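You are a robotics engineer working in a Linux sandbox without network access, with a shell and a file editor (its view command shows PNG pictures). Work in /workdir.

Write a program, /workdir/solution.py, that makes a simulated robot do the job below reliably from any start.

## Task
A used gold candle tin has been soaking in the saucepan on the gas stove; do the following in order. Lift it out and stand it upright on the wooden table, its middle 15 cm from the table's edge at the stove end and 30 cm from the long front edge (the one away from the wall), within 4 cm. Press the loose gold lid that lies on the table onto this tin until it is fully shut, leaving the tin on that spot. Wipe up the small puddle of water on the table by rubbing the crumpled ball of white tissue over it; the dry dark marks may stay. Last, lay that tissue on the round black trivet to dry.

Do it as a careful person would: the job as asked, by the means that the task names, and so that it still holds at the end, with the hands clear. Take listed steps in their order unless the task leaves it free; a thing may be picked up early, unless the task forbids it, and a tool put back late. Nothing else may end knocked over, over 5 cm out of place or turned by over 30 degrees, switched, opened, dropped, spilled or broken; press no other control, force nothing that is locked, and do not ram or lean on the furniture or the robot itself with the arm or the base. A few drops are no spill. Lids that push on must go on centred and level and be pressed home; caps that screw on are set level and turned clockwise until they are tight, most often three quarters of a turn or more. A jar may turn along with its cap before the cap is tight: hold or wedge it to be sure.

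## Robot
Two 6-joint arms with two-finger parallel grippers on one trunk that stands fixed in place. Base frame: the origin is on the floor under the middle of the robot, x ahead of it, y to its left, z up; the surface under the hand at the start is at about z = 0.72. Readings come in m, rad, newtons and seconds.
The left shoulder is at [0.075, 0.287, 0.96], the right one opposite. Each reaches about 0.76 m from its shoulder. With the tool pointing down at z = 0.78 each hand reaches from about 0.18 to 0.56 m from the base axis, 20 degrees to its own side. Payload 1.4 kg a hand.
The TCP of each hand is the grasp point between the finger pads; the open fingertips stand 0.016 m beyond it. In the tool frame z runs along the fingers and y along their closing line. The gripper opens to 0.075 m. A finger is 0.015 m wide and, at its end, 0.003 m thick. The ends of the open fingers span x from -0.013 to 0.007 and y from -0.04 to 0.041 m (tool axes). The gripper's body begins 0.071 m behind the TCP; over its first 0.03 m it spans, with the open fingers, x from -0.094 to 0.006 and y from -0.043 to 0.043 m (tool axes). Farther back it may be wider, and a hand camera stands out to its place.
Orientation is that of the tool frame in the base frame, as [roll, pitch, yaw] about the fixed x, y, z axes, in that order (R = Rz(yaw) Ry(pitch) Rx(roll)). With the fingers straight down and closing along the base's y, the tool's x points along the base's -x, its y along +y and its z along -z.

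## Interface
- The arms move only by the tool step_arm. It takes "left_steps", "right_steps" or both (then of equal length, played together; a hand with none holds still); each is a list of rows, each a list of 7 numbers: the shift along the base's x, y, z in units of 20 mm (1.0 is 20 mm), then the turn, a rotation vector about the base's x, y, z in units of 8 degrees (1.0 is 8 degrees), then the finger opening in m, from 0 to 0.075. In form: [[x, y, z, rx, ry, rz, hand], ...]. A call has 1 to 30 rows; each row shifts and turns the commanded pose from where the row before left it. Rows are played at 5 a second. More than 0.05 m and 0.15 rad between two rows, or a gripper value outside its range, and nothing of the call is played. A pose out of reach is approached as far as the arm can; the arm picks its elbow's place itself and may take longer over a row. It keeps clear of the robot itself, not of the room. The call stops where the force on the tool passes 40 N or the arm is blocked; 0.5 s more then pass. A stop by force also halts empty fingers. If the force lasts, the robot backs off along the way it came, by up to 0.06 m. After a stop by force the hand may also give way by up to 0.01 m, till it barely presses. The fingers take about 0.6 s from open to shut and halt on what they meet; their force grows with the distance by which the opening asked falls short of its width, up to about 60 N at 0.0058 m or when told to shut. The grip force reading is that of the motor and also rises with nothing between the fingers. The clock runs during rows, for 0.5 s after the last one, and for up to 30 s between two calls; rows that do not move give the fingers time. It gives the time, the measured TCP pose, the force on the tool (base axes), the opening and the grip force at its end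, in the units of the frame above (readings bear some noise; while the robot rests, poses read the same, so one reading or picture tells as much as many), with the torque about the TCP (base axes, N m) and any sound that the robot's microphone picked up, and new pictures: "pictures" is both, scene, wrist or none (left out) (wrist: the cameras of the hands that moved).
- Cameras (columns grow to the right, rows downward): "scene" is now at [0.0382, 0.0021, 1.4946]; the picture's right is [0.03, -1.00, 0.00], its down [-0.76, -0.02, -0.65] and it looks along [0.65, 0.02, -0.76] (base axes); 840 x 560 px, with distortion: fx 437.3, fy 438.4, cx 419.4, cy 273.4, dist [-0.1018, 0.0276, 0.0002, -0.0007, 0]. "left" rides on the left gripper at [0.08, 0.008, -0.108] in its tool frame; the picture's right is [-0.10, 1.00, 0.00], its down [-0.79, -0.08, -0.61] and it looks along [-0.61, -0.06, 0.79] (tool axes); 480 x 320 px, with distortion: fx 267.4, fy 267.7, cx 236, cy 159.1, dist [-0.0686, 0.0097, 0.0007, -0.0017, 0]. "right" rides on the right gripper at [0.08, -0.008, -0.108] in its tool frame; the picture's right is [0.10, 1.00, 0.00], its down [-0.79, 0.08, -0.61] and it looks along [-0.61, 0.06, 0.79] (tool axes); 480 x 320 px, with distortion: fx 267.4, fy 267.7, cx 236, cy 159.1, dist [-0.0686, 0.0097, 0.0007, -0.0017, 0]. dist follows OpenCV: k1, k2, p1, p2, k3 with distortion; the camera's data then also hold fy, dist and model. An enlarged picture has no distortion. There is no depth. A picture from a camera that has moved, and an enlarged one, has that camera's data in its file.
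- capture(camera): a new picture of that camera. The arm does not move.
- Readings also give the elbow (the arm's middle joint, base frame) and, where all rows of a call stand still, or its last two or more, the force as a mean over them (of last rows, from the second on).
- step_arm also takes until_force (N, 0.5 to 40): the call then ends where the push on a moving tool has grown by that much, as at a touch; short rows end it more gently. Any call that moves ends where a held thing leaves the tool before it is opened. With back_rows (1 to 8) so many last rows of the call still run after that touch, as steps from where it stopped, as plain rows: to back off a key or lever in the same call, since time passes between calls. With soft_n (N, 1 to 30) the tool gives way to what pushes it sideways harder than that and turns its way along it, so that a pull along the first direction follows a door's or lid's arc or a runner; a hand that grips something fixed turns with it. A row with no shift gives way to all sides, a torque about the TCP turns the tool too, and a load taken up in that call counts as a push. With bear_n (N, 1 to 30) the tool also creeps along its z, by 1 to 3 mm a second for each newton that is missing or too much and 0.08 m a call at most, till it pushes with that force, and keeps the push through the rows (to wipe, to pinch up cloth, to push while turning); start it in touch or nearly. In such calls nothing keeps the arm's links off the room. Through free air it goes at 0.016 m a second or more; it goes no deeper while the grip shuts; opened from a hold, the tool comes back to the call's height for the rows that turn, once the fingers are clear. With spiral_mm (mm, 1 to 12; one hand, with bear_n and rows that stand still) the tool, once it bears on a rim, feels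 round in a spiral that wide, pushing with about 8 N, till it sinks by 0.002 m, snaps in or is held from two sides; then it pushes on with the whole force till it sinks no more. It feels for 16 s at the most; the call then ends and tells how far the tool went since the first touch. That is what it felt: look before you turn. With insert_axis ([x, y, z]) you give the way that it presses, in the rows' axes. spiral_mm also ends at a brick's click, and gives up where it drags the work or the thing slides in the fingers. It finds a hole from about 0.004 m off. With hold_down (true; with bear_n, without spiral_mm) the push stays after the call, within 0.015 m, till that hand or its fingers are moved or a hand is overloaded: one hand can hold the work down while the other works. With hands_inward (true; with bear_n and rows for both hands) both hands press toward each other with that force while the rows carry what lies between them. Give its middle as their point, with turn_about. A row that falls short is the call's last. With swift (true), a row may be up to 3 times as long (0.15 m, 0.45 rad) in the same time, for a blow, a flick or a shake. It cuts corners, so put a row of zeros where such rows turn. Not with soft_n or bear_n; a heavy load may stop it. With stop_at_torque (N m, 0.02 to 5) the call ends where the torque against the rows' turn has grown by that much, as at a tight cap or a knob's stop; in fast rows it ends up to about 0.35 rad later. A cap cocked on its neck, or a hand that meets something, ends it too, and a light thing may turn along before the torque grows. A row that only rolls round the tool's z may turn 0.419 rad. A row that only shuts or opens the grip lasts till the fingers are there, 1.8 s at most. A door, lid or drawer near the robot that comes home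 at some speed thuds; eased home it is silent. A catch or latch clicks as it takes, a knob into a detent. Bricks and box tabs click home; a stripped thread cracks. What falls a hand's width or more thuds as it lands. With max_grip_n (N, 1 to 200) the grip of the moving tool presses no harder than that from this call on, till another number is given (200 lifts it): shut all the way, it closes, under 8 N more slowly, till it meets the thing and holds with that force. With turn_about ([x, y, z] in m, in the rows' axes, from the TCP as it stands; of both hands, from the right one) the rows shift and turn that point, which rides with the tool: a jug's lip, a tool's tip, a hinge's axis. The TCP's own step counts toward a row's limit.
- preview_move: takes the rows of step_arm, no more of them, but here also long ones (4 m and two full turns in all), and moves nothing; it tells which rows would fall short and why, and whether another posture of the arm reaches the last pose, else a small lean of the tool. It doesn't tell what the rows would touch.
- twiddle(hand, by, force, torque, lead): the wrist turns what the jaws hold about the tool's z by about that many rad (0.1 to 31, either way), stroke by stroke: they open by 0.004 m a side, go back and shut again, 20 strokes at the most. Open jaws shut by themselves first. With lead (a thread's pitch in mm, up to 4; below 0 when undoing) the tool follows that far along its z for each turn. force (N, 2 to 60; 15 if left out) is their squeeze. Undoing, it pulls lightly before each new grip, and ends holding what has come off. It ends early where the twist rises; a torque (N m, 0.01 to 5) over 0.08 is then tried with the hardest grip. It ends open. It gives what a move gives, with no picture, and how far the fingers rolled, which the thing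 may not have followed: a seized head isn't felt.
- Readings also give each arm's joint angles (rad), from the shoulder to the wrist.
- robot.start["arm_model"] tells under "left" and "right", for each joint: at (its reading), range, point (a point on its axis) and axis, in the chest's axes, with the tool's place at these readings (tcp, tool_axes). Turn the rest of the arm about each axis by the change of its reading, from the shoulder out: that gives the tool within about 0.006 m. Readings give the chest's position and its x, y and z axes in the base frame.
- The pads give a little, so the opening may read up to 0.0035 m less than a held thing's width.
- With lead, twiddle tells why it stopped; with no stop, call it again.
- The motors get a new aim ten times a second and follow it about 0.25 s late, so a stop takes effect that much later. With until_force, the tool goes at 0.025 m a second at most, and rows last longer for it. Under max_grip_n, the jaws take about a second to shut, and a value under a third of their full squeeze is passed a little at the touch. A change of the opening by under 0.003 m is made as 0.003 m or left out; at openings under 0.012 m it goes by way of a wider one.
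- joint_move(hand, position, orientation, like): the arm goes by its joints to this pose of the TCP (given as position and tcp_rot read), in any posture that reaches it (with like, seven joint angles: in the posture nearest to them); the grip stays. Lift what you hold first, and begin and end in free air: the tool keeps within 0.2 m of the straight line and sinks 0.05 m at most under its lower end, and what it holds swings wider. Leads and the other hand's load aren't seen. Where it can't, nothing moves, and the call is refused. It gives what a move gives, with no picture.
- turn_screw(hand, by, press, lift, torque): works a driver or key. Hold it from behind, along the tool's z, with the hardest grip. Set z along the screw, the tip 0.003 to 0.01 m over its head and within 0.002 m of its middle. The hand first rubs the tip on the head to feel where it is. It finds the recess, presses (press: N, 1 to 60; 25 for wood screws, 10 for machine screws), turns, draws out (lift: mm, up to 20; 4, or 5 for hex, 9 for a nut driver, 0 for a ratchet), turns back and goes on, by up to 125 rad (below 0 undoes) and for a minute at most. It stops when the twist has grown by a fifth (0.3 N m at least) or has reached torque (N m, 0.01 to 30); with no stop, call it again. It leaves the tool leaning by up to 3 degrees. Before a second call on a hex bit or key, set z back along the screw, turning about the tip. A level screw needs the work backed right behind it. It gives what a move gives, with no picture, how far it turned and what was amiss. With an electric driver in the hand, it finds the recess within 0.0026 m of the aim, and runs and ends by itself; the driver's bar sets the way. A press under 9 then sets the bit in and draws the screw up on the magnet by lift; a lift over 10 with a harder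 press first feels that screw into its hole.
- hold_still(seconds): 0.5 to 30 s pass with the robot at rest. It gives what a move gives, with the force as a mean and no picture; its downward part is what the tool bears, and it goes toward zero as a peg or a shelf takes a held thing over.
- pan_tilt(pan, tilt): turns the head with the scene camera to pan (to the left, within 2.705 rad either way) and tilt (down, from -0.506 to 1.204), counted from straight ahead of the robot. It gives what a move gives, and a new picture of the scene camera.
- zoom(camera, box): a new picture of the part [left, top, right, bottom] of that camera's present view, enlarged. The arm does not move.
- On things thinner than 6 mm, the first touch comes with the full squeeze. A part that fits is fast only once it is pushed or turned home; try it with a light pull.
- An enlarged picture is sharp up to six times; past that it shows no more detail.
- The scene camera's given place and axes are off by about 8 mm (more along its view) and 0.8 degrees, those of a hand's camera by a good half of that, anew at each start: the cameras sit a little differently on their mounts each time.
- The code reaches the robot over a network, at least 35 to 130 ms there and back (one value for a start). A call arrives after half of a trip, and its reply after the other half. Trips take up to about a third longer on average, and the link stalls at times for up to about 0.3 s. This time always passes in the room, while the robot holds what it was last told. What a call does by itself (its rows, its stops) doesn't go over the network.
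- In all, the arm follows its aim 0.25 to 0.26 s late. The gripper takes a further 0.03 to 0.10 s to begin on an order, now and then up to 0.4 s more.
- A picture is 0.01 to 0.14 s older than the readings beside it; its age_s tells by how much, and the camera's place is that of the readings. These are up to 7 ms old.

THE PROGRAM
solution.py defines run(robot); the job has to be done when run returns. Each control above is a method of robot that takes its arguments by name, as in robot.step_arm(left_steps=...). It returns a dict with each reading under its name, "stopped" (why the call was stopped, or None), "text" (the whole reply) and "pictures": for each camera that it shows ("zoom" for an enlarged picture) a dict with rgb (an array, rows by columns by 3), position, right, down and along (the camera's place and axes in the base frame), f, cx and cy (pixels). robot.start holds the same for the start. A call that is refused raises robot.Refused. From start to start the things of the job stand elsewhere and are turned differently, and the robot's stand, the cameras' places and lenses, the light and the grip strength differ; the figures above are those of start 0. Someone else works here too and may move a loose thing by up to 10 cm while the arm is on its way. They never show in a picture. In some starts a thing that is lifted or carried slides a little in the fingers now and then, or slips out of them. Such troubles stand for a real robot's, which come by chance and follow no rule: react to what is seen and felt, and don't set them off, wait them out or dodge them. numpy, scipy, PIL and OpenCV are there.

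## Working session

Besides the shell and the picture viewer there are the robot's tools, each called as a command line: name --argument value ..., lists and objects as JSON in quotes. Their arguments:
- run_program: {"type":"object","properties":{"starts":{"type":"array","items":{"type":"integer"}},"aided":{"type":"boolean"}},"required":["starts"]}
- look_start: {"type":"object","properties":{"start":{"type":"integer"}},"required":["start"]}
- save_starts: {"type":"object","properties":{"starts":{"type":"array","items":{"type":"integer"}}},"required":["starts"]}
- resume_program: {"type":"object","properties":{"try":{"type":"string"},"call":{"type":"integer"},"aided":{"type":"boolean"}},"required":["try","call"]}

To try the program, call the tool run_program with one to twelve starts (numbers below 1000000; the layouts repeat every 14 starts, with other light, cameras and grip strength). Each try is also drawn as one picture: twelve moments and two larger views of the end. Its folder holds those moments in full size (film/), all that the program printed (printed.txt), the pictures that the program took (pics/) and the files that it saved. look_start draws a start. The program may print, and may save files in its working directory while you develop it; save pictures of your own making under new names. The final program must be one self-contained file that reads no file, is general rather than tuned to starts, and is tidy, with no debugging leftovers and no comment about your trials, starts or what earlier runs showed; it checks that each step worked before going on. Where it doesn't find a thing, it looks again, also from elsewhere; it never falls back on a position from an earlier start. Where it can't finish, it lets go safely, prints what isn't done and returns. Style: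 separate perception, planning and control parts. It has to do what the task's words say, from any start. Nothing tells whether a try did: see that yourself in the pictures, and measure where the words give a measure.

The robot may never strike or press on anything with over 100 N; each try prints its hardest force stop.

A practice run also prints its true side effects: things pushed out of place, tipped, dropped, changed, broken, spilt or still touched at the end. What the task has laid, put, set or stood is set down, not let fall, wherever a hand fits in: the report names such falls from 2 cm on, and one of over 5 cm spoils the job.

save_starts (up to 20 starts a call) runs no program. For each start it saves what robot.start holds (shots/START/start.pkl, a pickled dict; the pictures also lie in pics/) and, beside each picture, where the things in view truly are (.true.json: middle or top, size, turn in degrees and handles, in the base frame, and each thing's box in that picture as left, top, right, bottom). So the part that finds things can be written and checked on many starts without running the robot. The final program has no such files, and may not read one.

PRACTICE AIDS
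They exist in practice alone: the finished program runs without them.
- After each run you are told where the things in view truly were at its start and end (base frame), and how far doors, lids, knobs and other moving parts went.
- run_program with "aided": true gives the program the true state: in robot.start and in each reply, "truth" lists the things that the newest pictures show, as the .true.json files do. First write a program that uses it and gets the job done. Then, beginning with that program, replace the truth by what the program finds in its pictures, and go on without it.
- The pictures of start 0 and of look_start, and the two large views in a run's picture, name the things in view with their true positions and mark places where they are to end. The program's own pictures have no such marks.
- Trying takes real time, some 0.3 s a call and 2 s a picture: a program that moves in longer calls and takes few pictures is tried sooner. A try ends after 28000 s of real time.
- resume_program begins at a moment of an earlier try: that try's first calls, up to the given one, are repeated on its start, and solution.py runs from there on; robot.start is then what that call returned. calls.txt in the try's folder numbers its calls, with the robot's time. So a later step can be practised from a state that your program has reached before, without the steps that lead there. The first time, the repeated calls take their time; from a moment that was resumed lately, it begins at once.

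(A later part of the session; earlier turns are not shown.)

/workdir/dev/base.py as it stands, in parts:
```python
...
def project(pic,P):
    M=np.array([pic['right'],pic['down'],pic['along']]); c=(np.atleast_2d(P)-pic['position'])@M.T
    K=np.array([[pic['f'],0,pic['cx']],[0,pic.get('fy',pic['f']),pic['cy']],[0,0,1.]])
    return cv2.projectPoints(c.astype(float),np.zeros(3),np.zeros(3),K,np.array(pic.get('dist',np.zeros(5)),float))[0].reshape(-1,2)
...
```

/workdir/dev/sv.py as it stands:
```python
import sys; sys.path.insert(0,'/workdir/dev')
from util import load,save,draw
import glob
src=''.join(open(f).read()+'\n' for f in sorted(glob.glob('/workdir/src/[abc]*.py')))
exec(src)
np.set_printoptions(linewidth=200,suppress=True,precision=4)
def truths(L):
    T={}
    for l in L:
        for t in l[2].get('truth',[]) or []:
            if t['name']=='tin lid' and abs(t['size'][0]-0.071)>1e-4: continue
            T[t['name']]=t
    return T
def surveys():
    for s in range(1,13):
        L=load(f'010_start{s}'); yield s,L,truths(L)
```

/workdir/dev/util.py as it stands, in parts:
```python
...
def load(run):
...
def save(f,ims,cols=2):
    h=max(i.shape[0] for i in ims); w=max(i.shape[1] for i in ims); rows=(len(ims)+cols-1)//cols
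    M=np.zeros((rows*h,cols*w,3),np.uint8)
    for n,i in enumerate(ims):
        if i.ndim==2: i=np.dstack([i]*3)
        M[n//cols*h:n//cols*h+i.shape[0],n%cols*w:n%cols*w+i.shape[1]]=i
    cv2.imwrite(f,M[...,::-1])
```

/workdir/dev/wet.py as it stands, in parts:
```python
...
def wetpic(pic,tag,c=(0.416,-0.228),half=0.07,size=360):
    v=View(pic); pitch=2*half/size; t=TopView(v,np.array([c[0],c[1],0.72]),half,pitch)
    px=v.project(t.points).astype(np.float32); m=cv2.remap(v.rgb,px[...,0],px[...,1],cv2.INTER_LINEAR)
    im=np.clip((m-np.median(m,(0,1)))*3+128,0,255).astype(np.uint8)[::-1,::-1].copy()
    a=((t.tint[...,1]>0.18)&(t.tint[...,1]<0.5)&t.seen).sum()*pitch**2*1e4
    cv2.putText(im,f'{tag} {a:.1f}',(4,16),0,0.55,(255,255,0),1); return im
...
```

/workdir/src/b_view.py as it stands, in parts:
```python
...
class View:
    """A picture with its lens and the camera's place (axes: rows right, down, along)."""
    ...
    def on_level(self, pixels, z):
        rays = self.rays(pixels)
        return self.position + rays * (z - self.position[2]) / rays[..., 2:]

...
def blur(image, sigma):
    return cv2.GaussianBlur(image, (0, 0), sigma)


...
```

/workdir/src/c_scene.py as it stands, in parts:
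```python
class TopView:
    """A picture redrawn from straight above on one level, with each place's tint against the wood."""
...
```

```bash
cd /workdir; cat src/f_job.py
```

```text
class Hand(Arm):
    """An arm's skills. Its offset leads from the scene camera's places to the arm's own readings."""

    def __init__(self, link, side, rest, safe_z):
        super().__init__(link, side)
        self.rest, self.safe_z = rest, safe_z
        self.offset = np.zeros(3)
        self.origin = None

    def rise(self):
        height = self.safe_z - self.pose()[0][2]
        if height > 0.01:
            self.lift(height, 0.1)

    def cross_over(self, place, axes, speed=0.2):
        """Up to the safe height, and across to above the place."""
        self.rise()
        above = self.kinematics.within_reach(at_height(place, max(place[2], self.safe_z)), axes)
        self.go(above, axes, speed, straight=False)

    def travel(self, place, axes, speed=0.2):
        self.cross_over(place, axes, speed)
        if place[2] < self.safe_z:
            self.go(place, axes)

    def park(self):
        if np.linalg.norm(self.pose()[0] - self.rest[0]) > 0.03:
            self.travel(*self.rest)

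    def check_camera(self, scene, obstacles):
        """Shows the open fingertips to the hand camera in front of bare wood."""
        for background in [] if self.calibrated else free_places(self.kinematics, scene, obstacles, 0.58)[:3]:
            yaw = self.kinematics.bearing(background)
            place, axes = background - 0.1 * heading(yaw) + 0.1 * UP, tool_axes(yaw, np.radians(20))
            if self.kinematics.solve(at_height(place, self.safe_z), axes) is not None \
                    and obstacles.clearance(place, axes) > 0.025:
                self.travel(place, axes)
                if self.calibrate_camera():
                    return

    def sight(self, kind, ring, doubt, lean, least, view=None):
        """The ring as the hand camera sees it near the expected one."""
        view = view or self.look(Ring(ring.centre, ring.normal, ring.radius + doubt).points(12), 0.12)
        found = fit_ring(view, kind.edges(view, ring.centre), ring, doubt, doubt, lean)
        if found.support < least:
            raise Setback(f"the {kind.name} is not where the {self.side} hand expects it")
        return found

    def sight_held(self, kind, held, doubt=0.006, view=None):
        """The held thing's ring in the tool frame, after whatever it has slid."""
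        self.feel(kind)
        pose = self.pose()
        held = self.sight(kind, held.in_base(*pose), doubt, 0.08, 0.3, view).in_tool(*pose)
        if self.calibrated:
            held.centre[1] *= kind is OPEN_TIN
        return held

    def feel(self, kind):
        if abs(self.gap() - kind.width + 0.0015) > 0.004:
            raise Setback(f"the {kind.name} is not between the fingers")

    def feel_tissue(self):
        if not 0.0003 < self.gap() < 0.006:
            raise Setback("the tissue is not between the fingers")

    def approach(self, kind, seen, yaw, tilt, lean=0.08):
        """Goes to look at a thing that the scene camera saw, and gives its ring."""
        ring, axes = seen.shifted(self.offset), tool_axes(yaw, tilt)
        self.travel(ring.centre - STANDOFF * axes[:, 2], axes)
        ring = self.sight(kind, ring, 0.035, lean, 0.5)
        self.offset = ring.centre - seen.centre
        return ring

    def grip(self, kind, ring, yaw, tilt):
        """Looks and moves in turn until the fingers are round the thing, grips it and gives its ring as it stood."""
        for height in (0.04, 0.025, 0.025, 0.025, 0.025):
            place, axes = grip_pose(kind, ring, yaw, tilt)
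            self.go(place + ring.normal * (height - (place - ring.centre) @ ring.normal), axes, 0.06)
            ring = self.sight(kind, ring, 0.008, 0.03, 0.45)
            sideways = (ring.centre - self.pose()[0]) @ axes[:, 1]
            if height < 0.03 and abs(sideways) < 0.3 * (OPEN - kind.width):
                break
        place, axes = grip_pose(kind, ring, yaw, tilt)
        self.go(place, axes, 0.05, within=0.004)
        if np.linalg.norm(self.pose()[0] - place) > 0.006:
            raise Setback(f"the fingers do not get round the {kind.name}")
        self.fingers(0.0, max_grip_n=25)
        self.feel(kind)
        self.origin = self.pose()
        return ring

    def set_down(self, place, axes):
        """Lowers the load until it stands, which is due with the tool at this pose, and lets go."""
        if flat_distance(self.pose()[0], place) > 0.02:
            self.travel(place + UP * 0.022, axes, 0.12)
        else:
            self.go(place + UP * min(0.022, self.pose()[0][2] - place[2]), axes, 0.08)
        self.touch_down(0.045)
        self.release()

    def release(self, opening=OPEN):
        self.fingers(opening)
        self.origin = None
        self.lift(0.045)

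    def clear(self):
        """Puts what the hand still holds back where it was taken, and parks the hand."""
        if self.origin is not None and self.gap() > 0.0003:
            origin, self.origin = self.origin, None
            self.set_down(*origin)
        self.origin = None
        if self.opening < OPEN:
            self.fingers(OPEN)
        self.park()

    def give_up(self):
        """Leaves the hand empty and out of the way, as far as that can be done."""
        for _ in range(2):
            with suppress(Setback):
                return self.clear()


# ----------------------------------------------------------------------------------------------
# The job
# ----------------------------------------------------------------------------------------------

class Job:
    """Looks at the work place, does the first step that is not done yet, and looks again."""

    TRIES = 5
    SEATING_TILT, PINCHING_TILT, RUBBING_TILT = np.radians([28, 34, 12])
    MOST_RUBS = 8
    STROKE_SPEED = 0.004  # water follows the tissue only when it is drawn this slowly
    FEW_DROPS = 0.00008  # so small an area of water may stay
    LID_NUDGES = 0.0013 * np.array([(0, 0), (0, 0), (-1, 0), (0, 1), (1, 0), (0, -1), (-1, 1), (1, 1), (1, -1), (-1, -1)])

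    def __init__(self, robot):
        self.link = Link(robot)
        self.lookout = Lookout(self.link)
        self.left = Hand(self.link, "left", (np.array([0.26, 0.48, 0.99]), tool_axes(0.35, 0.17)), PAN_RIM_Z + 0.08)
        self.right = Hand(self.link, "right", (np.array([0.24, -0.52, 0.99]), tool_axes(-0.52, 0.17)), TABLE_Z + 0.125)
        self.tin_place = self.tissue_place = self.trivet = self.puddle = self.film = None
        self.stood = self.lid_taken = self.shut = self.wiped = self.laid = False
        self.missed_pinches = 0
        self.rubbed = []

    def next_step(self):
        kind, tin = self.lookout.tin(self.tin_place, self.lid_taken)
        self.tin_place = tin.centre
        self.shut &= kind is LIDDED_TIN
        spot = self.lookout.scene.table.spot
        note("tin", kind.name, tin.centre, round(tin.support, 2), "spot", spot, "off", round(flat_distance(tin.centre, spot), 4))
        self.stood = flat_distance(tin.centre, spot) < (0.028 if self.lid_taken else 0.018)
        if not self.stood and (self.shut or kind is OPEN_TIN):
            return self.stand_tin, (kind, tin)
        if not self.shut:
            return self.shut_tin, (kind, tin)
        if STOP_AFTER_LID: return None, ()
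        self.trivet, _ = self.lookout.trivet()
        tissue = self.lookout.tissue(spot if self.tissue_place is None else self.tissue_place)
        self.tissue_place = tissue.centre
        note("tissue", tissue.centre, round(tissue.area * 1e4), "trivet", self.trivet.centre)
        if not self.wiped:
            return self.wipe, (tin, tissue)
        from_middle = np.linalg.norm((tissue.points - self.trivet.centre)[:, :2], axis=1)
        self.laid = np.percentile(from_middle, 90) < TRIVET_RADIUS - 0.01
        return (None, ()) if self.laid else (self.move_tissue, (tin, tissue))

    def stand_tin(self, kind, seen):
        hand, scene = self.left, self.lookout.scene
        goal = at_height(scene.table.spot, TABLE_Z + kind.height)
        obstacles = obstacles_in(scene, [], seen.centre)
        tilt, (yaw, goal_yaw) = plan_postures(hand.kinematics, obstacles,
                                              [place - 0.01 * UP for place in (seen.centre, goal)], hand.safe_z)
        note("plan", np.degrees([tilt, yaw, goal_yaw]))
        hand.check_camera(scene, obstacles_in(scene, [seen]))
        ring = hand.grip(kind, hand.approach(kind, seen, yaw, tilt), yaw, tilt)
        held = ring.in_tool(*hand.pose())
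        hand.rise()
        held = hand.sight_held(kind, held)
        self.tin_place = goal
        goal, upright = goal + hand.offset, turn(UP * (goal_yaw - yaw)) @ ring.normal
        place, axes = carrying_pose(held, goal, upright, goal_yaw)
        hand.travel(place + UP * 0.035, axes, 0.12)
        hand.origin = place, axes
        hand.set_down(*carrying_pose(hand.sight_held(kind, held), goal, upright, goal_yaw))

    def shut_tin(self, kind, tin):
        hand = self.right
        seen = self.lookout.lid() if kind is OPEN_TIN else tin
        scene = self.lookout.scene
        obstacles = obstacles_in(scene, [tin] if kind is OPEN_TIN else [], seen.centre)
        tilt, (yaw,) = plan_postures(hand.kinematics, obstacles, [seen.centre], hand.safe_z, self.SEATING_TILT)
        note("plan", np.degrees([tilt, yaw]), seen.centre)
        hand.check_camera(scene, obstacles_in(scene, [tin, seen]))
        lid = hand.approach(LID, seen, yaw, tilt, 0.08 if kind is OPEN_TIN else 0.3)
        if kind is OPEN_TIN or angle_between(lid.normal, UP) > np.radians(7):
            lid = hand.grip(LID, lid, yaw, tilt)
            self.lid_taken = True
            if tilt > self.SEATING_TILT + np.radians(3):
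                lid = self.regrip_lid(lid, scene, obstacles)
            held = lid.in_tool(*hand.pose())
            hand.lift(0.03)
            rim = Ring(at_height(tin.centre, TABLE_Z + TIN_HEIGHT) + hand.offset, UP, RIM_RADIUS)
            lid = self.seat_lid(hand.sight_held(LID, held), rim, hand.kinematics.bearing(rim.centre))
        self.press_lid(lid)

    def regrip_lid(self, lid, scene, obstacles):
        """A lid gripped far out is held edge-on to the camera: it is set down nearer and gripped more steeply."""
        hand = self.right
        place = free_places(hand.kinematics, scene, obstacles, 0.44)[0] + LID_HEIGHT * UP
        tilt, (yaw,) = plan_postures(hand.kinematics, obstacles, [place], hand.safe_z, self.SEATING_TILT)
        note("regrip", place, np.degrees([tilt, yaw]))
        lid, held = Ring(place + hand.offset, lid.normal, LID_RADIUS), lid.in_tool(*hand.pose())
        hand.set_down(*carrying_pose(held, lid.centre, lid.normal, yaw))
        axes = tool_axes(yaw, tilt)
        hand.go(lid.centre - 0.8 * STANDOFF * axes[:, 2], axes)
        return hand.grip(LID, hand.sight(LID, lid, 0.025, 0.08, 0.5), yaw, tilt)

    def seat_lid(self, held, rim, yaw):
        """Lowers the held lid over the rim; where it lands on the rim instead, it is aimed anew."""
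        hand = self.right
        frame = turn(UP * yaw)

        def pose_over(height, nudge):
            centre = rim.centre + rim.normal * (LID_HEIGHT + height) + frame[:, :2] @ nudge
            return carrying_pose(held, centre, rim.normal, yaw)

        hand.travel(*pose_over(0.05, np.zeros(2)), 0.12)
        doubt = 0.025
        for nudge in self.LID_NUDGES:
            for height, lean, least in ((0.042, 0.05, 0.4), (0.022, 0.003, 0.25)):
                hand.go(*pose_over(height, nudge), 0.05)
                around = Ring(rim.centre, UP, RIM_RADIUS + doubt / 2)
                view = hand.look(np.r_[around.points(12), held.in_base(*hand.pose()).points(12)], 0.12)
                held = hand.sight_held(LID, held, 0.004, view)
                rim = hand.sight(OPEN_TIN, rim, doubt, lean, least, view)
                doubt = 0.003
                note("  seat", height, "rim", rim.centre, np.degrees(rim.normal[:2]).round(1), round(rim.support, 2), "held", held.centre, np.degrees(held.normal[:2]).round(1), round(held.support, 2))
            for _ in range(5):
                place, axes = pose_over(0.005, nudge)
                hand.go(place, axes, 0.04)
                miss = hand.pose()[0] - place
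                if np.linalg.norm(np.cross(miss, rim.normal)) < 0.0008 and miss[2] < 0.003:
                    break
            probe(hand, held, rim, frame, "hover")
            stopped = hand.move(*pose_over(-0.008, nudge), 0.02, free=False)
            lid = hand.sight_held(LID, held).in_base(*hand.pose())
            probe(hand, lid.in_tool(*hand.pose()), rim, frame, "down")
            if not stopped and (lid.centre - rim.centre) @ rim.normal < LID_HEIGHT - 0.0045:
                hand.offset = rim.centre - at_height(self.tin_place, TABLE_Z + TIN_HEIGHT)
                hand.relax()
                hand.release()
                lid = hand.sight(LID, lid, 0.01, 0.15, 0.45)
                note("released", (lid.centre - rim.centre) @ frame, np.degrees(angle_between(lid.normal, rim.normal)), lid.support)
                if angle_between(lid.normal, rim.normal) > np.radians(6):
                    raise Setback("the lid sits askew")
                return lid
            hand.lift(0.015, 0.03)
            doubt = 0.012
        raise Setback("the lid does not go over the rim")

    def press_lid(self, lid):
        """Presses the middle of the lid with the shut fingers, harder and harder until it snaps home."""
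        hand = self.right
        hand.fingers(0.0, max_grip_n=20)
        axes = tool_axes(hand.kinematics.bearing(lid.centre), np.radians(12))
        hand.go(lid.centre + 0.016 * UP - TIP[2] * axes[:, 2], axes, 0.06, within=0.003)
        hand.touch_down(0.03)
        joints = hand.joints()
        for force in (8, 14, 20, 26, 32):
            if "snap" in self.link.sounds or hand.play([hand.bearing_aim(joints, -force * UP)] * 3):
                break
            note("press", force, hand.pose()[0], hand.read("ft_force"), hand.gap())
        hand.relax()
        hand.lift(0.04)
        self.shut = True

    def pinch_tissue(self, tin, tissue):
        """Pinches the tissue by its near edge, deeper after each miss, so that most of it stays free to soak."""
        hand, scene = self.right, self.lookout.scene
        share = max(0.85 - 0.3 * self.missed_pinches, 0.0)

        def edge(yaw):
            return share * np.percentile((tissue.points - tissue.centre) @ heading(yaw), 3) * heading(yaw)

        aim = tissue.centre + edge(hand.kinematics.bearing(tissue.centre)) + 0.007 * UP
        tilt, (yaw,) = plan_postures(hand.kinematics, obstacles_in(scene, [tin], tissue.centre), [aim],
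                                     hand.safe_z, self.PINCHING_TILT)
        note("plan", np.degrees([tilt, yaw]), "edge", edge(yaw), "offset", hand.offset)
        axes, ahead, aside = tool_axes(yaw, tilt), heading(yaw), heading(yaw + np.pi / 2)
        middle = tissue.centre + hand.offset
        for move, back, up in ((hand.travel, 0.06, 0.075), (hand.go, 0.035, 0.04)):
            move(middle - back * ahead + up * UP, axes)
            seen = tissue_ahead(hand.look(), middle)
            note("  tissue seen", None if seen is None else np.round([(seen - middle) @ ahead * 1e3, (seen - middle) @ aside * 1e3], 1))
            if seen is None or abs((seen - middle) @ aside) > 0.022 or abs((seen - middle) @ ahead) > 0.035:
                raise Setback("the tissue is not where the hand expects it")
            middle = middle + ((seen - middle) @ aside) * aside
        place = middle + edge(yaw) - axes @ TIP
        hand.go(place + 0.008 * UP, axes, 0.05, within=0.004)
        hand.touch_down(0.035)
        hand.fingers(0.0, max_grip_n=15)
        note("  pinched", hand.pose()[0], ((hand.pose()[0] - place) * 1e3).round(1), hand.gap())
        self.missed_pinches += 1
        hand.feel_tissue()
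        hand.origin = hand.pose()
        hand.lift(0.04)
        hand.feel_tissue()
        self.missed_pinches = 0

    def wipe(self, tin, tissue):
        """Soaks the puddle up in slow circles, then strokes away whatever water is still to be seen."""
        hand, table = self.right, self.lookout.scene.table
        self.puddle = self.puddle or self.lookout.puddle()
        self.pinch_tissue(tin, tissue)
        middle = self.tissue_place = self.puddle.centre
        yaw = hand.kinematics.bearing(middle)
        if not self.rubbed:
            rub = self.drape(middle, yaw, tin)
            for inner, outer, turns, speed in SOAK: rub(spiral(middle, inner, outer, turns), speed)
            rub(stroke(self.rubbed[-1][-1], yaw, self.rubbed, table, [tin, self.trivet]), self.STROKE_SPEED)
        while True:
            hand.cross_over(middle + 0.2 * heading(yaw - 1.1), tool_axes(yaw, self.RUBBING_TILT))
            hand.feel_tissue()
            self.film = self.lookout.film(middle, tin)
            note("film", round(self.film.area * 1e4, 1), "of", round(self.puddle.area * 1e4, 1))
            if self.film.area < self.FEW_DROPS or len(self.rubbed) >= self.MOST_RUBS:
                break
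            water = wettest(self.film)
            rub = self.drape(water, yaw, tin)
            self.link.call("hold_still", seconds=3)
            rub(stroke(water, yaw, self.rubbed, table, [tin, self.trivet]), self.STROKE_SPEED)
        self.wiped = True
        self.lay_tissue()

    def drape(self, water, yaw, tin):
        """Lays the held tissue on the place; gives a function that rubs it along a way at a speed."""
        hand = self.right
        axes, ahead = tool_axes(yaw, self.RUBBING_TILT), heading(yaw)
        lead = TISSUE_LEAD * ahead

        def tool_places(way):
            fingertips = keep_off(keep_off(np.atleast_2d(way) - lead, [self.trivet], 0.02), [tin], 0.05)
            return fingertips + hand.offset - axes @ TIP

        def rub(way, speed):
            note("  rub", ((way[0] - self.puddle.centre) * 1e3).round(), ((way[-1] - self.puddle.centre) * 1e3).round(), "lead", (lead @ turn(UP * yaw) * 1e3).round(), "offset", hand.offset)
            hand.trace(tool_places(way) + 0.001 * UP, axes, speed)
            tissue_truth(hand, way[-1] + hand.offset)
            hand.origin = hand.pose()
            hand.feel_tissue()
            self.rubbed.append(way)

        start = tool_places(water)[0]
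        hand.travel(hand.kinematics.within_reach(start + 0.06 * UP + 0.035 * ahead, axes), axes)
        hand.feel_tissue()
        hand.go(start + (0.003 if self.rubbed else 0.008) * UP, axes, 0.04)
        if not self.rubbed:
            hand.touch_down(0.03)
            hand.offset[2] += hand.pose()[0][2] - start[2]
        fingertips = at_height(start + axes @ TIP, TISSUE_Z + hand.offset[2])
        lead = lead + tissue_aside(hand.look(), fingertips, yaw) * heading(yaw + np.pi / 2)
        tissue_truth(hand, water + hand.offset)
        return rub

    def move_tissue(self, tin, tissue):
        self.pinch_tissue(tin, tissue)
        self.lay_tissue()

    def lay_tissue(self):
        """Lowers the hanging tissue while drawing it across the trivet's bars, and lets go."""
        hand = self.right
        trivet = self.trivet
        for _ in range(3):
            middle = trivet.centre + hand.offset
            yaw = hand.kinematics.bearing(middle)
            tilt, _ = plan_postures(hand.kinematics, Obstacles([]), [middle + 0.02 * UP], hand.safe_z)
            axes = tool_axes(yaw, tilt)
            hand.cross_over(middle + 0.02 * heading(yaw), axes, 0.15)
            expected, (trivet, across) = trivet, self.lookout.trivet()
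            note("  trivet", trivet.centre, round(trivet.support, 2), across, np.degrees(tilt))
            if flat_distance(expected.centre, trivet.centre) < 0.012:
                break
        hand.feel_tissue()
        across = across * np.sign(across @ heading(yaw))
        fingertips = middle - 0.008 * heading(yaw) - axes @ TIP
        hand.go(hand.kinematics.within_reach(fingertips + 0.015 * across + 0.06 * UP, axes), axes, 0.06)
        hand.go(fingertips - 0.025 * across + 0.006 * UP, axes, 0.04, within=0.004)
        self.tissue_place = trivet.centre
        hand.release(0.03)
        tissue_truth(hand, middle)

    def undone(self):
        """The steps that are not known to be done."""
        steps = (("the tin stands on its spot", self.stood), ("the lid is shut", self.shut),
                 ("the puddle is wiped up", self.wiped), ("the tissue lies on the trivet", self.laid))
        return [name for name, done in steps if not done]

    def run(self):
        tries = Counter()
        while max(tries.values(), default=0) <= self.TRIES:
            step = self.next_step
            try:
                self.left.clear()
                self.right.clear()
                step, arguments = self.next_step()
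                if step is None or tries[step] == self.TRIES:
                    break
                step(*arguments)
            except Setback as setback:
                print(f"Setback: {setback}")
                note("Setback", setback)
            tries[step] += 1
        for hand in (self.left, self.right):
            hand.give_up()
        for name in self.undone():
            print(f"Not done: {name}")


def run(robot):
    Job(robot).run()
```

```bash
cd /workdir; cat dev/mk.sh dev/devwrap.py dev/j1.py dev/j8.py; ls runs; ls runs/038_start32; cat dev/fl.py dev/show.py
```

```text
#!/bin/bash
cd /workdir; cat src/[a-f]_*.py dev/devwrap.py dev/$1.py > solution.py; python3 -m py_compile solution.py

# ---- development only ----
import pickle as _pk
class _Log:
    def __init__(s,robot):
        s.r=robot; s.start=robot.start; s.Refused=robot.Refused; s.n=0; s.truth={}; s._t(robot.start)
        _pk.dump(('start',{},robot.start),open('log.pkl','wb'))
    def _t(s,o):
        for t in o.get('truth',[]) or []:
            if t['name']=='tin lid' and abs(t['size'][0]-0.071)>1e-4: continue
            s.truth[t['name']]=t
    def __getattr__(s,name):
        f=getattr(s.r,name)
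        def g(**kw):
            out=f(**kw); s.n+=1; s._t(out)
            with open('log.pkl','ab') as h: _pk.dump((name,kw,dict(out,pictures={c:dict(q,rgb=cv2.imencode('.jpg',np.asarray(q['rgb']),[1,96,cv2.IMWRITE_JPEG_SAMPLING_FACTOR,cv2.IMWRITE_JPEG_SAMPLING_FACTOR_444])[1]) for c,q in (out.get('pictures') or {}).items()})),h)
            if out.get('stopped'): print(s.n,'STOPPED',out['stopped'])
            for l in out.get('text','').split('\n'):
                if 'sound' in l or 'hear' in l or 'micro' in l: print(s.n,l)
            return out
        return g
np.set_printoptions(linewidth=200,suppress=True,precision=4)

def note(*a):
    print(_b.n,'t=%.0f'%_job.link.readings['time'],*a,file=open('notes.txt','a'))
    if a[0] in('end',): print(_b.n,*a)
STOP_AFTER_LID=False
def tissue_truth(hand,aim):
    if _b.truth.get('crumpled tissue'):
        hand.look(); t=_b.truth['crumpled tissue']; F=turn(UP*hand.kinematics.bearing(aim)); note('    tissue-tcp',((t['centre']-hand.pose()[0])@F*1e3).round(),'-aim',((t['centre']-aim)@F*1e3).round(),'open',t['lies_open'],'z',hand.pose()[0][2],hand.gap())
def probe(hand,held,rim,F,tag):
    l=held.in_base(*hand.pose()); est=(l.centre-l.normal*LID_HEIGHT-rim.centre)@(align(UP,rim.normal)@F)*1e3
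    if 'used tin' in _b.truth:
        if tag=='hover': hand.look(np.r_[rim.points(12),l.points(12)],0.15)
        a,t=_b.truth['tin lid'],_b.truth['used tin']
        note('   ',tag,'est',est.round(1),'true',((np.array(a['centre'])-t['centre']-UP*0.033)@F*1e3).round(1),'tilt',a['tilt'],'lean',np.degrees(angle_between(l.normal,rim.normal)).round(1),'sup',round(held.support,2))
    else: note('   ',tag,'est',est.round(1))
_s=Hand.sight
def _sight(self,kind,ring,doubt,lean,least,view=None):
    f=_s(self,kind,ring,doubt,lean,0,view)
    if view is None or f.support<least: note('  sight',kind.name,f.centre,np.degrees(f.normal[:2]).round(1),'sup',round(f.support,2),'moved',((f.centre-ring.centre)*1e3).round(1),'tool',(f.in_tool(*self.pose()).centre*1e3).round(1))
    if f.support<least: raise Setback(f"the {kind.name} is not where the {self.side} hand expects it")
    return f
Hand.sight=_sight
_c=Arm.calibrate_camera
def _cal(self):
    o=self.camera_place; r=_c(self); note('calib',self.side,r,((self.camera_place-o)*1e3).round(1)); return r
Arm.calibrate_camera=_cal
def run(robot):
    global _b,_job
    _b=_Log(robot); _job=Job(_b); _job.run(); note('end',len(_job.rubbed),_job.film and round(_job.film.area*1e4,1),_job.link.sounds)
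exec(open('/workdir/dev/j1.py').read())
import os
def run(robot):
    global _b,_job,SOAK
    _b=_Log(robot); job=_job=Job(_b); start=int(os.getcwd().split('start')[-1])
    hand=job.right; job.left.clear(); hand.clear(); lo=job.lookout; lo.survey(*lo.HEAD_POSES[0])
    tissue=lo.tissue(lo.scene.table.spot); job.trivet,_=lo.trivet()
    hand.offset=at_height(np.array(_b.truth['crumpled tissue']['centre'])-tissue.centre,-0.006)
    tin=Ring(lo.scene.table.spot+0.056*UP,UP,0.036)
    SOAK=[(0.004,0.008,3,0.006),(0.008,0.018,3,0.008)] if start==32 else [(0.004,0.017,7,0.015)]
    job.lay_tissue=lambda:None
    job.wipe(tin,tissue)
002_start0
003_start0
004_start0
005_start0
006_start0
007_start0
008_start0
009_start0
010_start1
010_start10
010_start11
010_start12
010_start2
010_start3
010_start4
010_start5
010_start6
010_start7
010_start8
010_start9
011_start0
012_start0
013_start0
014_start0
015_start0
016_start0
017_start0
018_start0
019_start0
020_start0
021_start0
022_start0
023_start15
023_start16
023_start17
023_start20
024_start26
024_start29
024_start31
024_start32
024_start33
024_start35
025_start29
025_start32
026_start18
026_start32
027_start18
027_start32
028_start29
028_start36
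028_start37
028_start40
029_start18
029_start32
030_start32
031_start18
031_start32
032_start18
032_start32
033_start32
034_start32
035_start32
036_start32
037_start32
038_start18
038_start32
calls.txt
film.png
log.pkl
notes.txt
printed.txt
solution.py
from wet import *
# fl.py cols runs...
cols=int(sys.argv[1]); ims=[]
for r in sys.argv[2:]:
    r,_,sel=r.partition('/'); L=load(r); ls=[l for l in open(f'../runs/{r}/notes.txt') if ' film ' in l]
    for l in [ls[int(k)] for k in sel.split(',')] if sel else ls:
        p=L[int(l.split()[0])][2]['pictures']['zoom']; v=View(p)
        ims.append(wetpic(p,f'{r[-3:]} {l.split()[1]} {l.split()[3]}',c=v.on_level(v.size/2,.72)+[0.01,0,0],half=0.125,size=1600//cols))
    if not sel: ims+=[ims[0]*0]*(-len(ims)%cols)
save('a.png',ims,cols)
import sys
from util import *
# show.py run cols width n...   (n: call numbers, or a:b for a range)
L=load(sys.argv[1]); cols,w=int(sys.argv[2]),int(sys.argv[3]); ims=[]; ns=[]
for a in sys.argv[4:] or ['0:']:
    ns+=list(range(len(L)))[slice(*[int(x) if x else None for x in a.split(':')])] if ':' in a else [int(a)]
for n in ns:
    for c,p in (L[n][2].get('pictures') or {}).items():
        im=cv2.resize(p['rgb'],(w,w*2//3),interpolation=cv2.INTER_AREA); cv2.putText(im,str(n),(4,16),0,0.55,(0,255,0),1); ims.append(im)
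save('/workdir/dev/a.png',ims,cols)
```

```bash
cd /workdir; grep -h film runs/038_start32/notes.txt; echo; grep -h film runs/038_start18/notes.txt; cat dev/wet.py; cat dev/util.py; ls -la runs/038_start32 runs/028_start29; cat runs/028_start29/printed.txt | tail -30
```

```text
55 t=144 film 6.5 of 12.3
69 t=183 film 8.9 of 12.3
83 t=224 film 6.6 of 12.3
97 t=265 film 5.0 of 12.3
111 t=304 film 9.5 of 12.3
125 t=341 film 11.2 of 12.3

50 t=121 film 9.1 of 12.0
64 t=162 film 6.0 of 12.0
78 t=202 film 10.3 of 12.0
92 t=242 film 6.9 of 12.0
106 t=280 film 5.8 of 12.0
120 t=317 film 7.8 of 12.0
134 t=354 film 7.9 of 12.0
from sv import *
def wetpic(pic,tag,c=(0.416,-0.228),half=0.07,size=360):
    v=View(pic); pitch=2*half/size; t=TopView(v,np.array([c[0],c[1],0.72]),half,pitch)
    px=v.project(t.points).astype(np.float32); m=cv2.remap(v.rgb,px[...,0],px[...,1],cv2.INTER_LINEAR)
    im=np.clip((m-np.median(m,(0,1)))*3+128,0,255).astype(np.uint8)[::-1,::-1].copy()
    a=((t.tint[...,1]>0.18)&(t.tint[...,1]<0.5)&t.seen).sum()*pitch**2*1e4
    cv2.putText(im,f'{tag} {a:.1f}',(4,16),0,0.55,(255,255,0),1); return im
def wetpics(items,cols=4,**k):
    save('a.png',[wetpic(load(r)[n][2]['pictures']['zoom'],f'{r[:3]}:{n}',**k) for r,n in items],cols)
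import pickle, numpy as np, cv2, sys
sys.path.insert(0,'/workdir/dev')
from base import *
def load(run):
    L=[]
    with open(f'/workdir/runs/{run}/log.pkl','rb') as h:
        while True:
            try: L.append(pickle.load(h))
            except EOFError: break
    for l in L:
        for q in (l[2].get('pictures') or {}).values():
            if q['rgb'].ndim<3: q['rgb']=cv2.imdecode(q['rgb'],1)
    return L
def circ(c,r,n=90,R=np.eye(3)):
    t=np.linspace(0,2*np.pi,n,endpoint=False)
    return np.array(c)+np.c_[r*np.cos(t),r*np.sin(t),0*t]@R.T
def draw(im,uv,col=(0,255,0),k=1,rad=1):
    for u,v in uv:
        if abs(u)<5000 and abs(v)<5000: cv2.circle(im,(int(round(((u+.5)*k-.5)*16)),int(round(((v+.5)*k-.5)*16))),rad*16,col,-1,cv2.LINE_AA,4)
def save(f,ims,cols=2):
    h=max(i.shape[0] for i in ims); w=max(i.shape[1] for i in ims); rows=(len(ims)+cols-1)//cols
    M=np.zeros((rows*h,cols*w,3),np.uint8)
    for n,i in enumerate(ims):
        if i.ndim==2: i=np.dstack([i]*3)
        M[n//cols*h:n//cols*h+i.shape[0],n%cols*w:n%cols*w+i.shape[1]]=i
    cv2.imwrite(f,M[...,::-1])
runs/028_start29:
total 14108
drwxr-xr-x  2 agent agent     4096 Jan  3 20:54 .
drwxr-xr-x 68 agent agent     4096 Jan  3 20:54 ..
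-rw-r--r--  1 agent agent     5283 Jan  1  1970 calls.txt
-rw-r--r--  1 agent agent  1461297 Jan  1  1970 film.png
-rw-r--r--  1 agent agent 12880420 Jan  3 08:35 log.pkl
-rw-r--r--  1 agent agent     5817 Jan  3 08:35 notes.txt
-rw-r--r--  1 agent agent       36 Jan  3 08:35 printed.txt
-rw-r--r--  1 agent agent    73468 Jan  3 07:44 solution.py

runs/038_start32:
total 7448
drwxr-xr-x  2 agent agent    4096 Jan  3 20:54 .
drwxr-xr-x 68 agent agent    4096 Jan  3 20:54 ..
-rw-r--r--  1 agent agent    2428 Jan  1  1970 calls.txt
-rw-r--r--  1 agent agent 1586182 Jan  1  1970 film.png
-rw-r--r--  1 agent agent 5945436 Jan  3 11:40 log.pkl
-rw-r--r--  1 agent agent    2386 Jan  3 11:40 notes.txt
-rw-r--r--  1 agent agent       0 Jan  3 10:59 printed.txt
-rw-r--r--  1 agent agent   73402 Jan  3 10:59 solution.py
103 heard: snap
269 end 9 22.1 snap
```

```bash
cd /workdir/dev; python3 fl.py 4 038_start32/0,1,2,3 038_start18/0,1,2,3 && echo ok
```

```text
ok
```

View /workdir/dev/a.png

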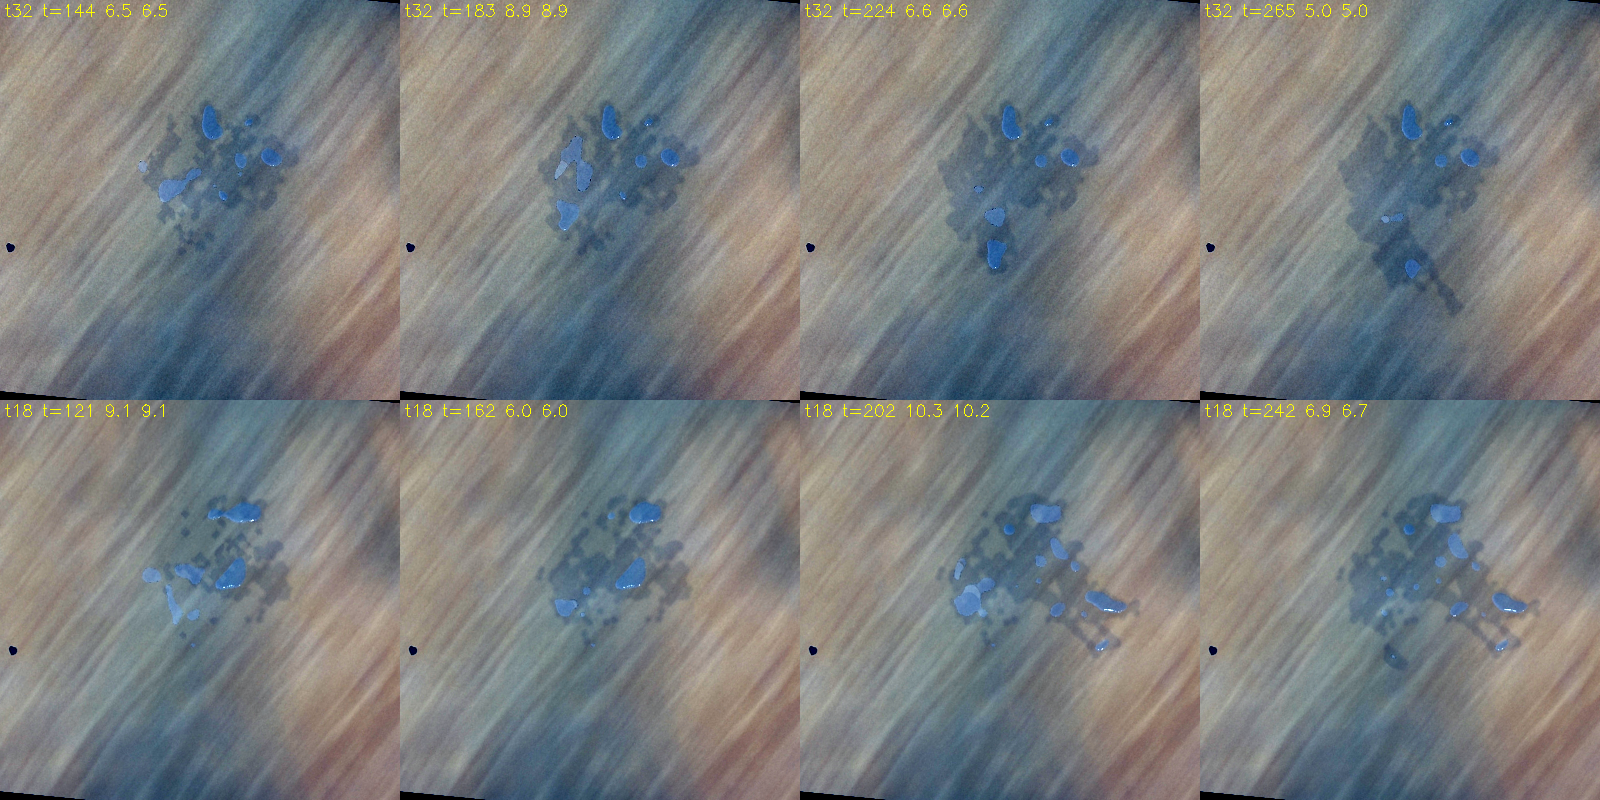

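```bash
cd /workdir/dev; cat > t12.py <<'E'
from wet import *
r='038_start32'; L=load(r); ls=[l for l in open(f'../runs/{r}/notes.txt') if ' film ' in l]
ims=[]
for l in ls:
    p=L[int(l.split()[0])][2]['pictures']['zoom']; v=View(p)
    c=v.on_level(v.size/2,.72)+[0.01,0,0]; t=TopView(v,c,0.08,0.0003)
    px=v.project(t.points).astype(np.float32); ims.append(blur(cv2.remap(v.rgb,px[...,0],px[...,1],cv2.INTER_LINEAR)[::-1,::-1].copy(),1.0))
out=[]
for a,b in ((0,1),(0,2),(0,3),(3,4),(4,5),(0,5)):
    d=ims[b]/ims[a]; d/=np.median(d,(0,1)); out.append(np.clip(128+(d-1)*900,0,255).astype(np.uint8))
save('a.png',out,3)
E
python3 t12.py
```

```text
(no output)
```

View /workdir/dev/a.png

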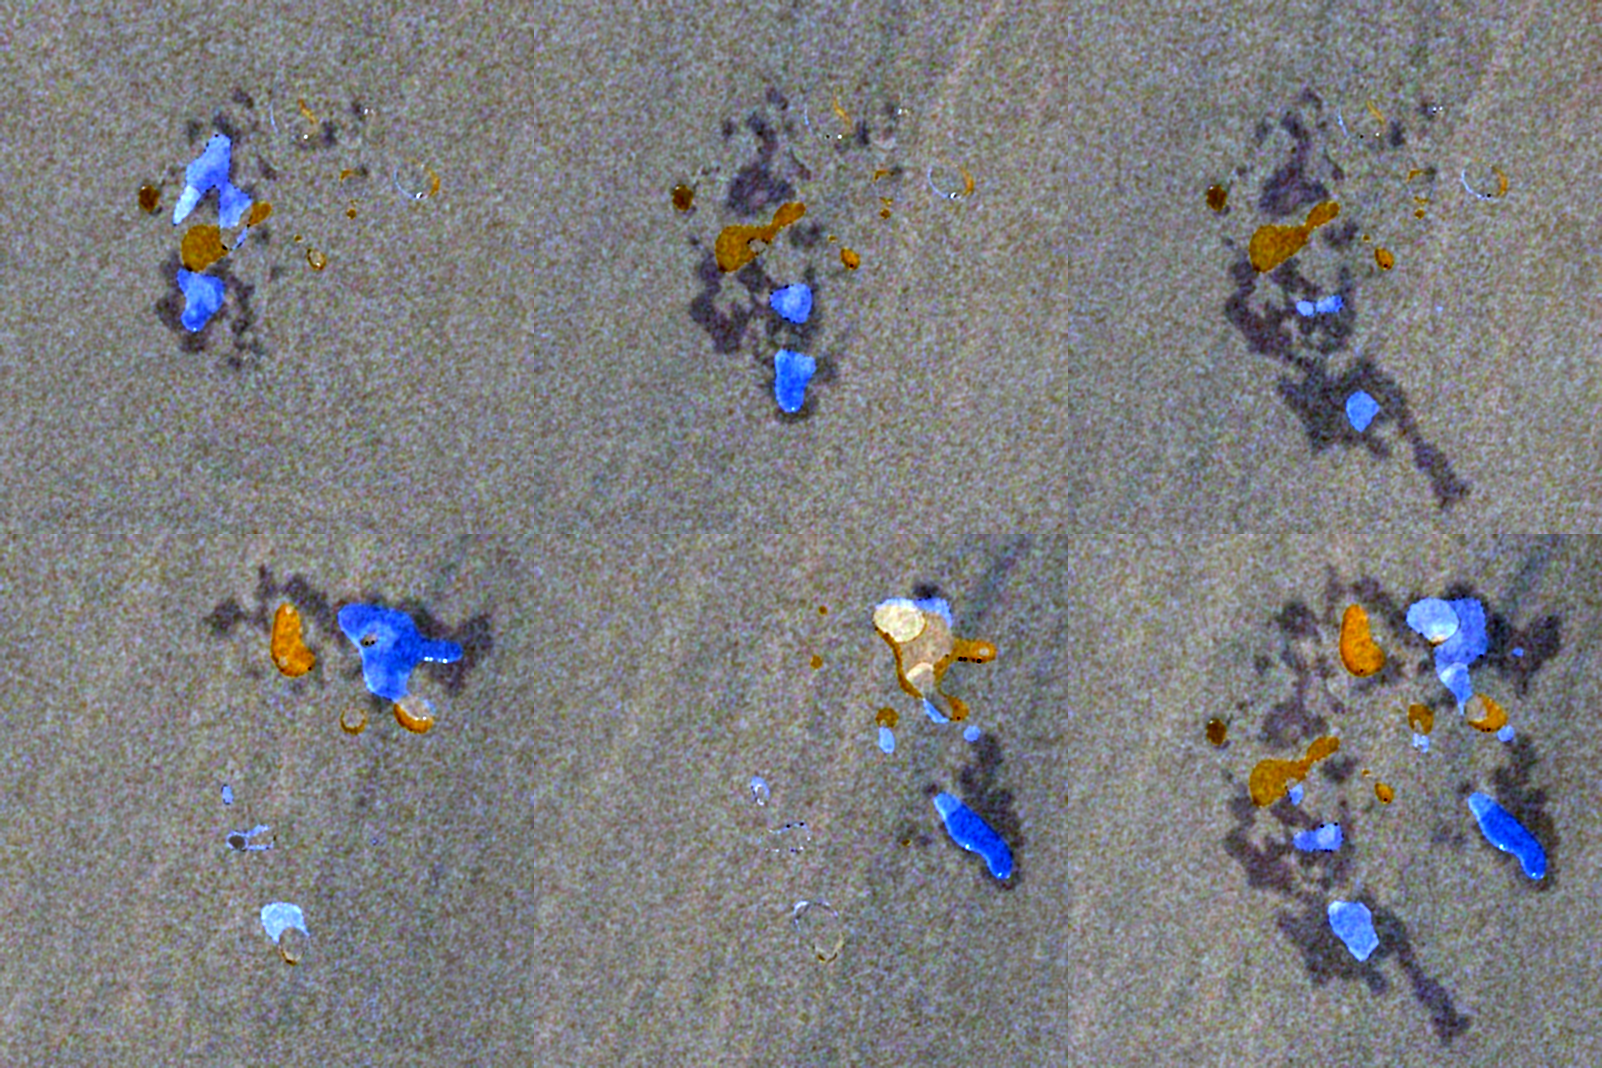

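```bash
cd /workdir; cat runs/038_start32/notes.txt; for r in 035 036 037; do echo == $r; cat runs/${r}_start32/notes.txt | cut -c1-150 | head -40; done
```

```text
8 t=16 plan [34.     13.7791] edge [-0.0284 -0.007  -0.    ] offset [ 0.0128 -0.0004 -0.006 ]
11 t=23   tissue seen [11.1  3.5]
13 t=25   tissue seen [11.8  1.8]
23 t=41   pinched [ 0.633  -0.1575  0.733 ] [ 7.7  2.  -8.2] 0.0019
35 t=58     tissue-tcp [ 29. -21.  -8.] -aim [  3. -20.  10.] open 0.55 z 0.7346 0.0019
35 t=58   rub [4. 0. 0.] [8. 0. 0.] lead [ 30. -20.   0.] offset [ 0.0128 -0.0004 -0.0025]
40 t=83     tissue-tcp [ 27. -17. -10.] -aim [ 0.  1. 10.] open 0.49 z 0.7365 0.0019
40 t=83   rub [8. 0. 0.] [18.  0.  0.] lead [ 30. -20.   0.] offset [ 0.0128 -0.0004 -0.0025]
47 t=118     tissue-tcp [ 30.  -8. -11.] -aim [ 3. 10. 10.] open 0.49 z 0.7383 0.0019
47 t=118   rub [18.  0.  0.] [ 21. -75.   0.] lead [ 30. -20.   0.] offset [ 0.0128 -0.0004 -0.0025]
52 t=140     tissue-tcp [ 27.  19. -12.] -aim [-8. 32. 11.] open 0.5 z 0.7401 0.0019
55 t=144 film 6.5 of 12.3
60 t=151     tissue-tcp [ 32.   2. -10.] -aim [ 4.  4. 11.] open 0.31 z 0.7379 0.0019
61 t=155   rub [ 8. 18. -0.] [-42.  74.  -0.] lead [30.  5.  0.] offset [ 0.0128 -0.0004 -0.0025]
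66 t=178     tissue-tcp [ 22. -27. -10.] -aim [ -2. -27.  10.] open 0.38 z 0.7368 0.0019
69 t=183 film 8.9 of 12.3
74 t=190     tissue-tcp [ 32.   6. -10.] -aim [ 4.  8. 11.] open 0.29 z 0.7382 0.0019
75 t=194   rub [12. 18. -0.] [-63.  29.  -0.] lead [30. 15.  0.] offset [ 0.0128 -0.0004 -0.0025]
80 t=220     tissue-tcp [ 35.  -9. -12.] -aim [  6. -20.  10.] open 0.34 z 0.7389 0.0019
83 t=224 film 6.6 of 12.3
88 t=231     tissue-tcp [ 31.   8. -10.] -aim [ 3.  9. 11.] open 0.24 z 0.7382 0.0019
89 t=235   rub [-25.   4.  -0.] [-89. -35.  -0.] lead [30. 13.  0.] offset [ 0.0128 -0.0004 -0.0025]
94 t=260     tissue-tcp [ 30.  15. -10.] -aim [ 4.  3. 11.] open 0.24 z 0.7379 0.0019
97 t=265 film 5.0 of 12.3
102 t=272     tissue-tcp [ 32.  12. -10.] -aim [ 5. 12. 10.] open 0.24 z 0.737 0.0019
103 t=275   rub [44. -8. -0.] [ 47. -83.  -0.] lead [30. 12.  0.] offset [ 0.0128 -0.0004 -0.0025]
108 t=300     tissue-tcp [11. 29. -6.] -aim [-14.  12.  12.] open 0.22 z 0.7348 0.0019
111 t=304 film 9.5 of 12.3
116 t=311     tissue-tcp [ 33.  12. -10.] -aim [ 5.  9. 10.] open 0.22 z 0.7369 0.0019
117 t=315   rub [ 43. -35.  -0.] [-30. -51.  -0.] lead [30.  0.  0.] offset [ 0.0128 -0.0004 -0.0025]
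122 t=337     tissue-tcp [ 33.   9. -10.] -aim [ 5.  2. 10.] open 0.22 z 0.7369 0.0019
125 t=341 film 11.2 of 12.3
== 035
2 t=151 film begin 13.2
8 t=162 peek free
10 t=188 peek free0
12 t=213 peek free1
13 t=216 T [0.003  0.0012 0.0106]
17 t=226 peek press(0, 0)
17 t=226 z [ 0.4353 -0.2027  0.7351]
23 t=238 peek press(0.012, 0)
23 t=238 z [ 0.4468 -0.1991  0.735 ]
29 t=251 peek press(-0.012, 0)
29 t=251 z [ 0.4233 -0.2052  0.7349]
35 t=264 gap 0.003
38 t=268 film after 11.9
39 t=268 peek after
== 036
2 t=151 film begin 13.2
9 t=175     tissue-tcp [-16.   8.  -8.] -aim [20. -4. 13.] open 0.21 z 0.7377 0.0015
10 t=175 peek end0
13 t=180 film smear0 15.9
14 t=180 peek smear0
20 t=195     tissue-tcp [-11.  -2. -10.] -aim [ 30. -14.   9.] open 0.26 z 0.7359 0.0015
21 t=195 peek end1
24 t=199 film smear1 23.8
25 t=199 peek smear1
== 037
2 t=151 film begin 13.3
10 t=181     tissue-tcp [ 37.  -2. -13.] -aim [-76.  19.  11.] open 0.33 z 0.741 0.0015
13 t=186 film drag0 13.9
14 t=186 peek drag0
14 t=186 second -0.03238773092371048 0.009234957694176187
22 t=217     tissue-tcp [ 26.  22. -12.] -aim [-72. -26.  10.] open 0.32 z 0.7388 0.0015
25 t=221 film drag1 8.1
26 t=221 peek drag1
```

```bash
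cd /workdir/dev; cat > t12.py <<'E'
from wet import *
ims=[]
for r,sel in (('038_start18',(0,3,4,5,6)),('038_start32',(5,))):
  L=load(r); ls=[l for l in open(f'../runs/{r}/notes.txt') if ' film ' in l]
  for k in sel:
    l=ls[k]; p=L[int(l.split()[0])][2]['pictures']['zoom']; v=View(p)
    ims.append(wetpic(p,f'{r[-3:]} {l.split()[1]}',c=v.on_level(v.size/2,.72)+[0.02,-0.03,0],half=0.085,size=533))
save('a.png',ims,3)
E
python3 t12.py; cat ../runs/038_start18/notes.txt | grep rub
```

```text
35 t=58   rub [4. 0. 0.] [17. -0.  0.] lead [ 30. -20.   0.] offset [ 0.0204 -0.0153 -0.0021]
42 t=94   rub [17. -0.  0.] [ 22. -75.   0.] lead [ 30. -20.   0.] offset [ 0.0204 -0.0153 -0.0021]
56 t=132   rub [ 8. 17. -0.] [-45.  71.  -0.] lead [30. 13.  0.] offset [ 0.0204 -0.0153 -0.0021]
70 t=172   rub [ 15. -18.  -0.] [-39. -70.  -0.] lead [30. 12.  0.] offset [ 0.0204 -0.0153 -0.0021]
84 t=212   rub [ 3. 19. -0.] [-72.  27.  -0.] lead [30. 10.  0.] offset [ 0.0204 -0.0153 -0.0021]
98 t=252   rub [ 43. -30.  -0.] [  48. -104.   -0.] lead [30. 11.  0.] offset [ 0.0204 -0.0153 -0.0021]
112 t=290   rub [ -3. -63.  -0.] [ -23. -135.   -0.] lead [30. -0.  0.] offset [ 0.0204 -0.0153 -0.0021]
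126 t=328   rub [ -1. -82.  -0.] [   5. -157.   -0.] lead [30. -0.  0.] offset [ 0.0204 -0.0153 -0.0021]
```

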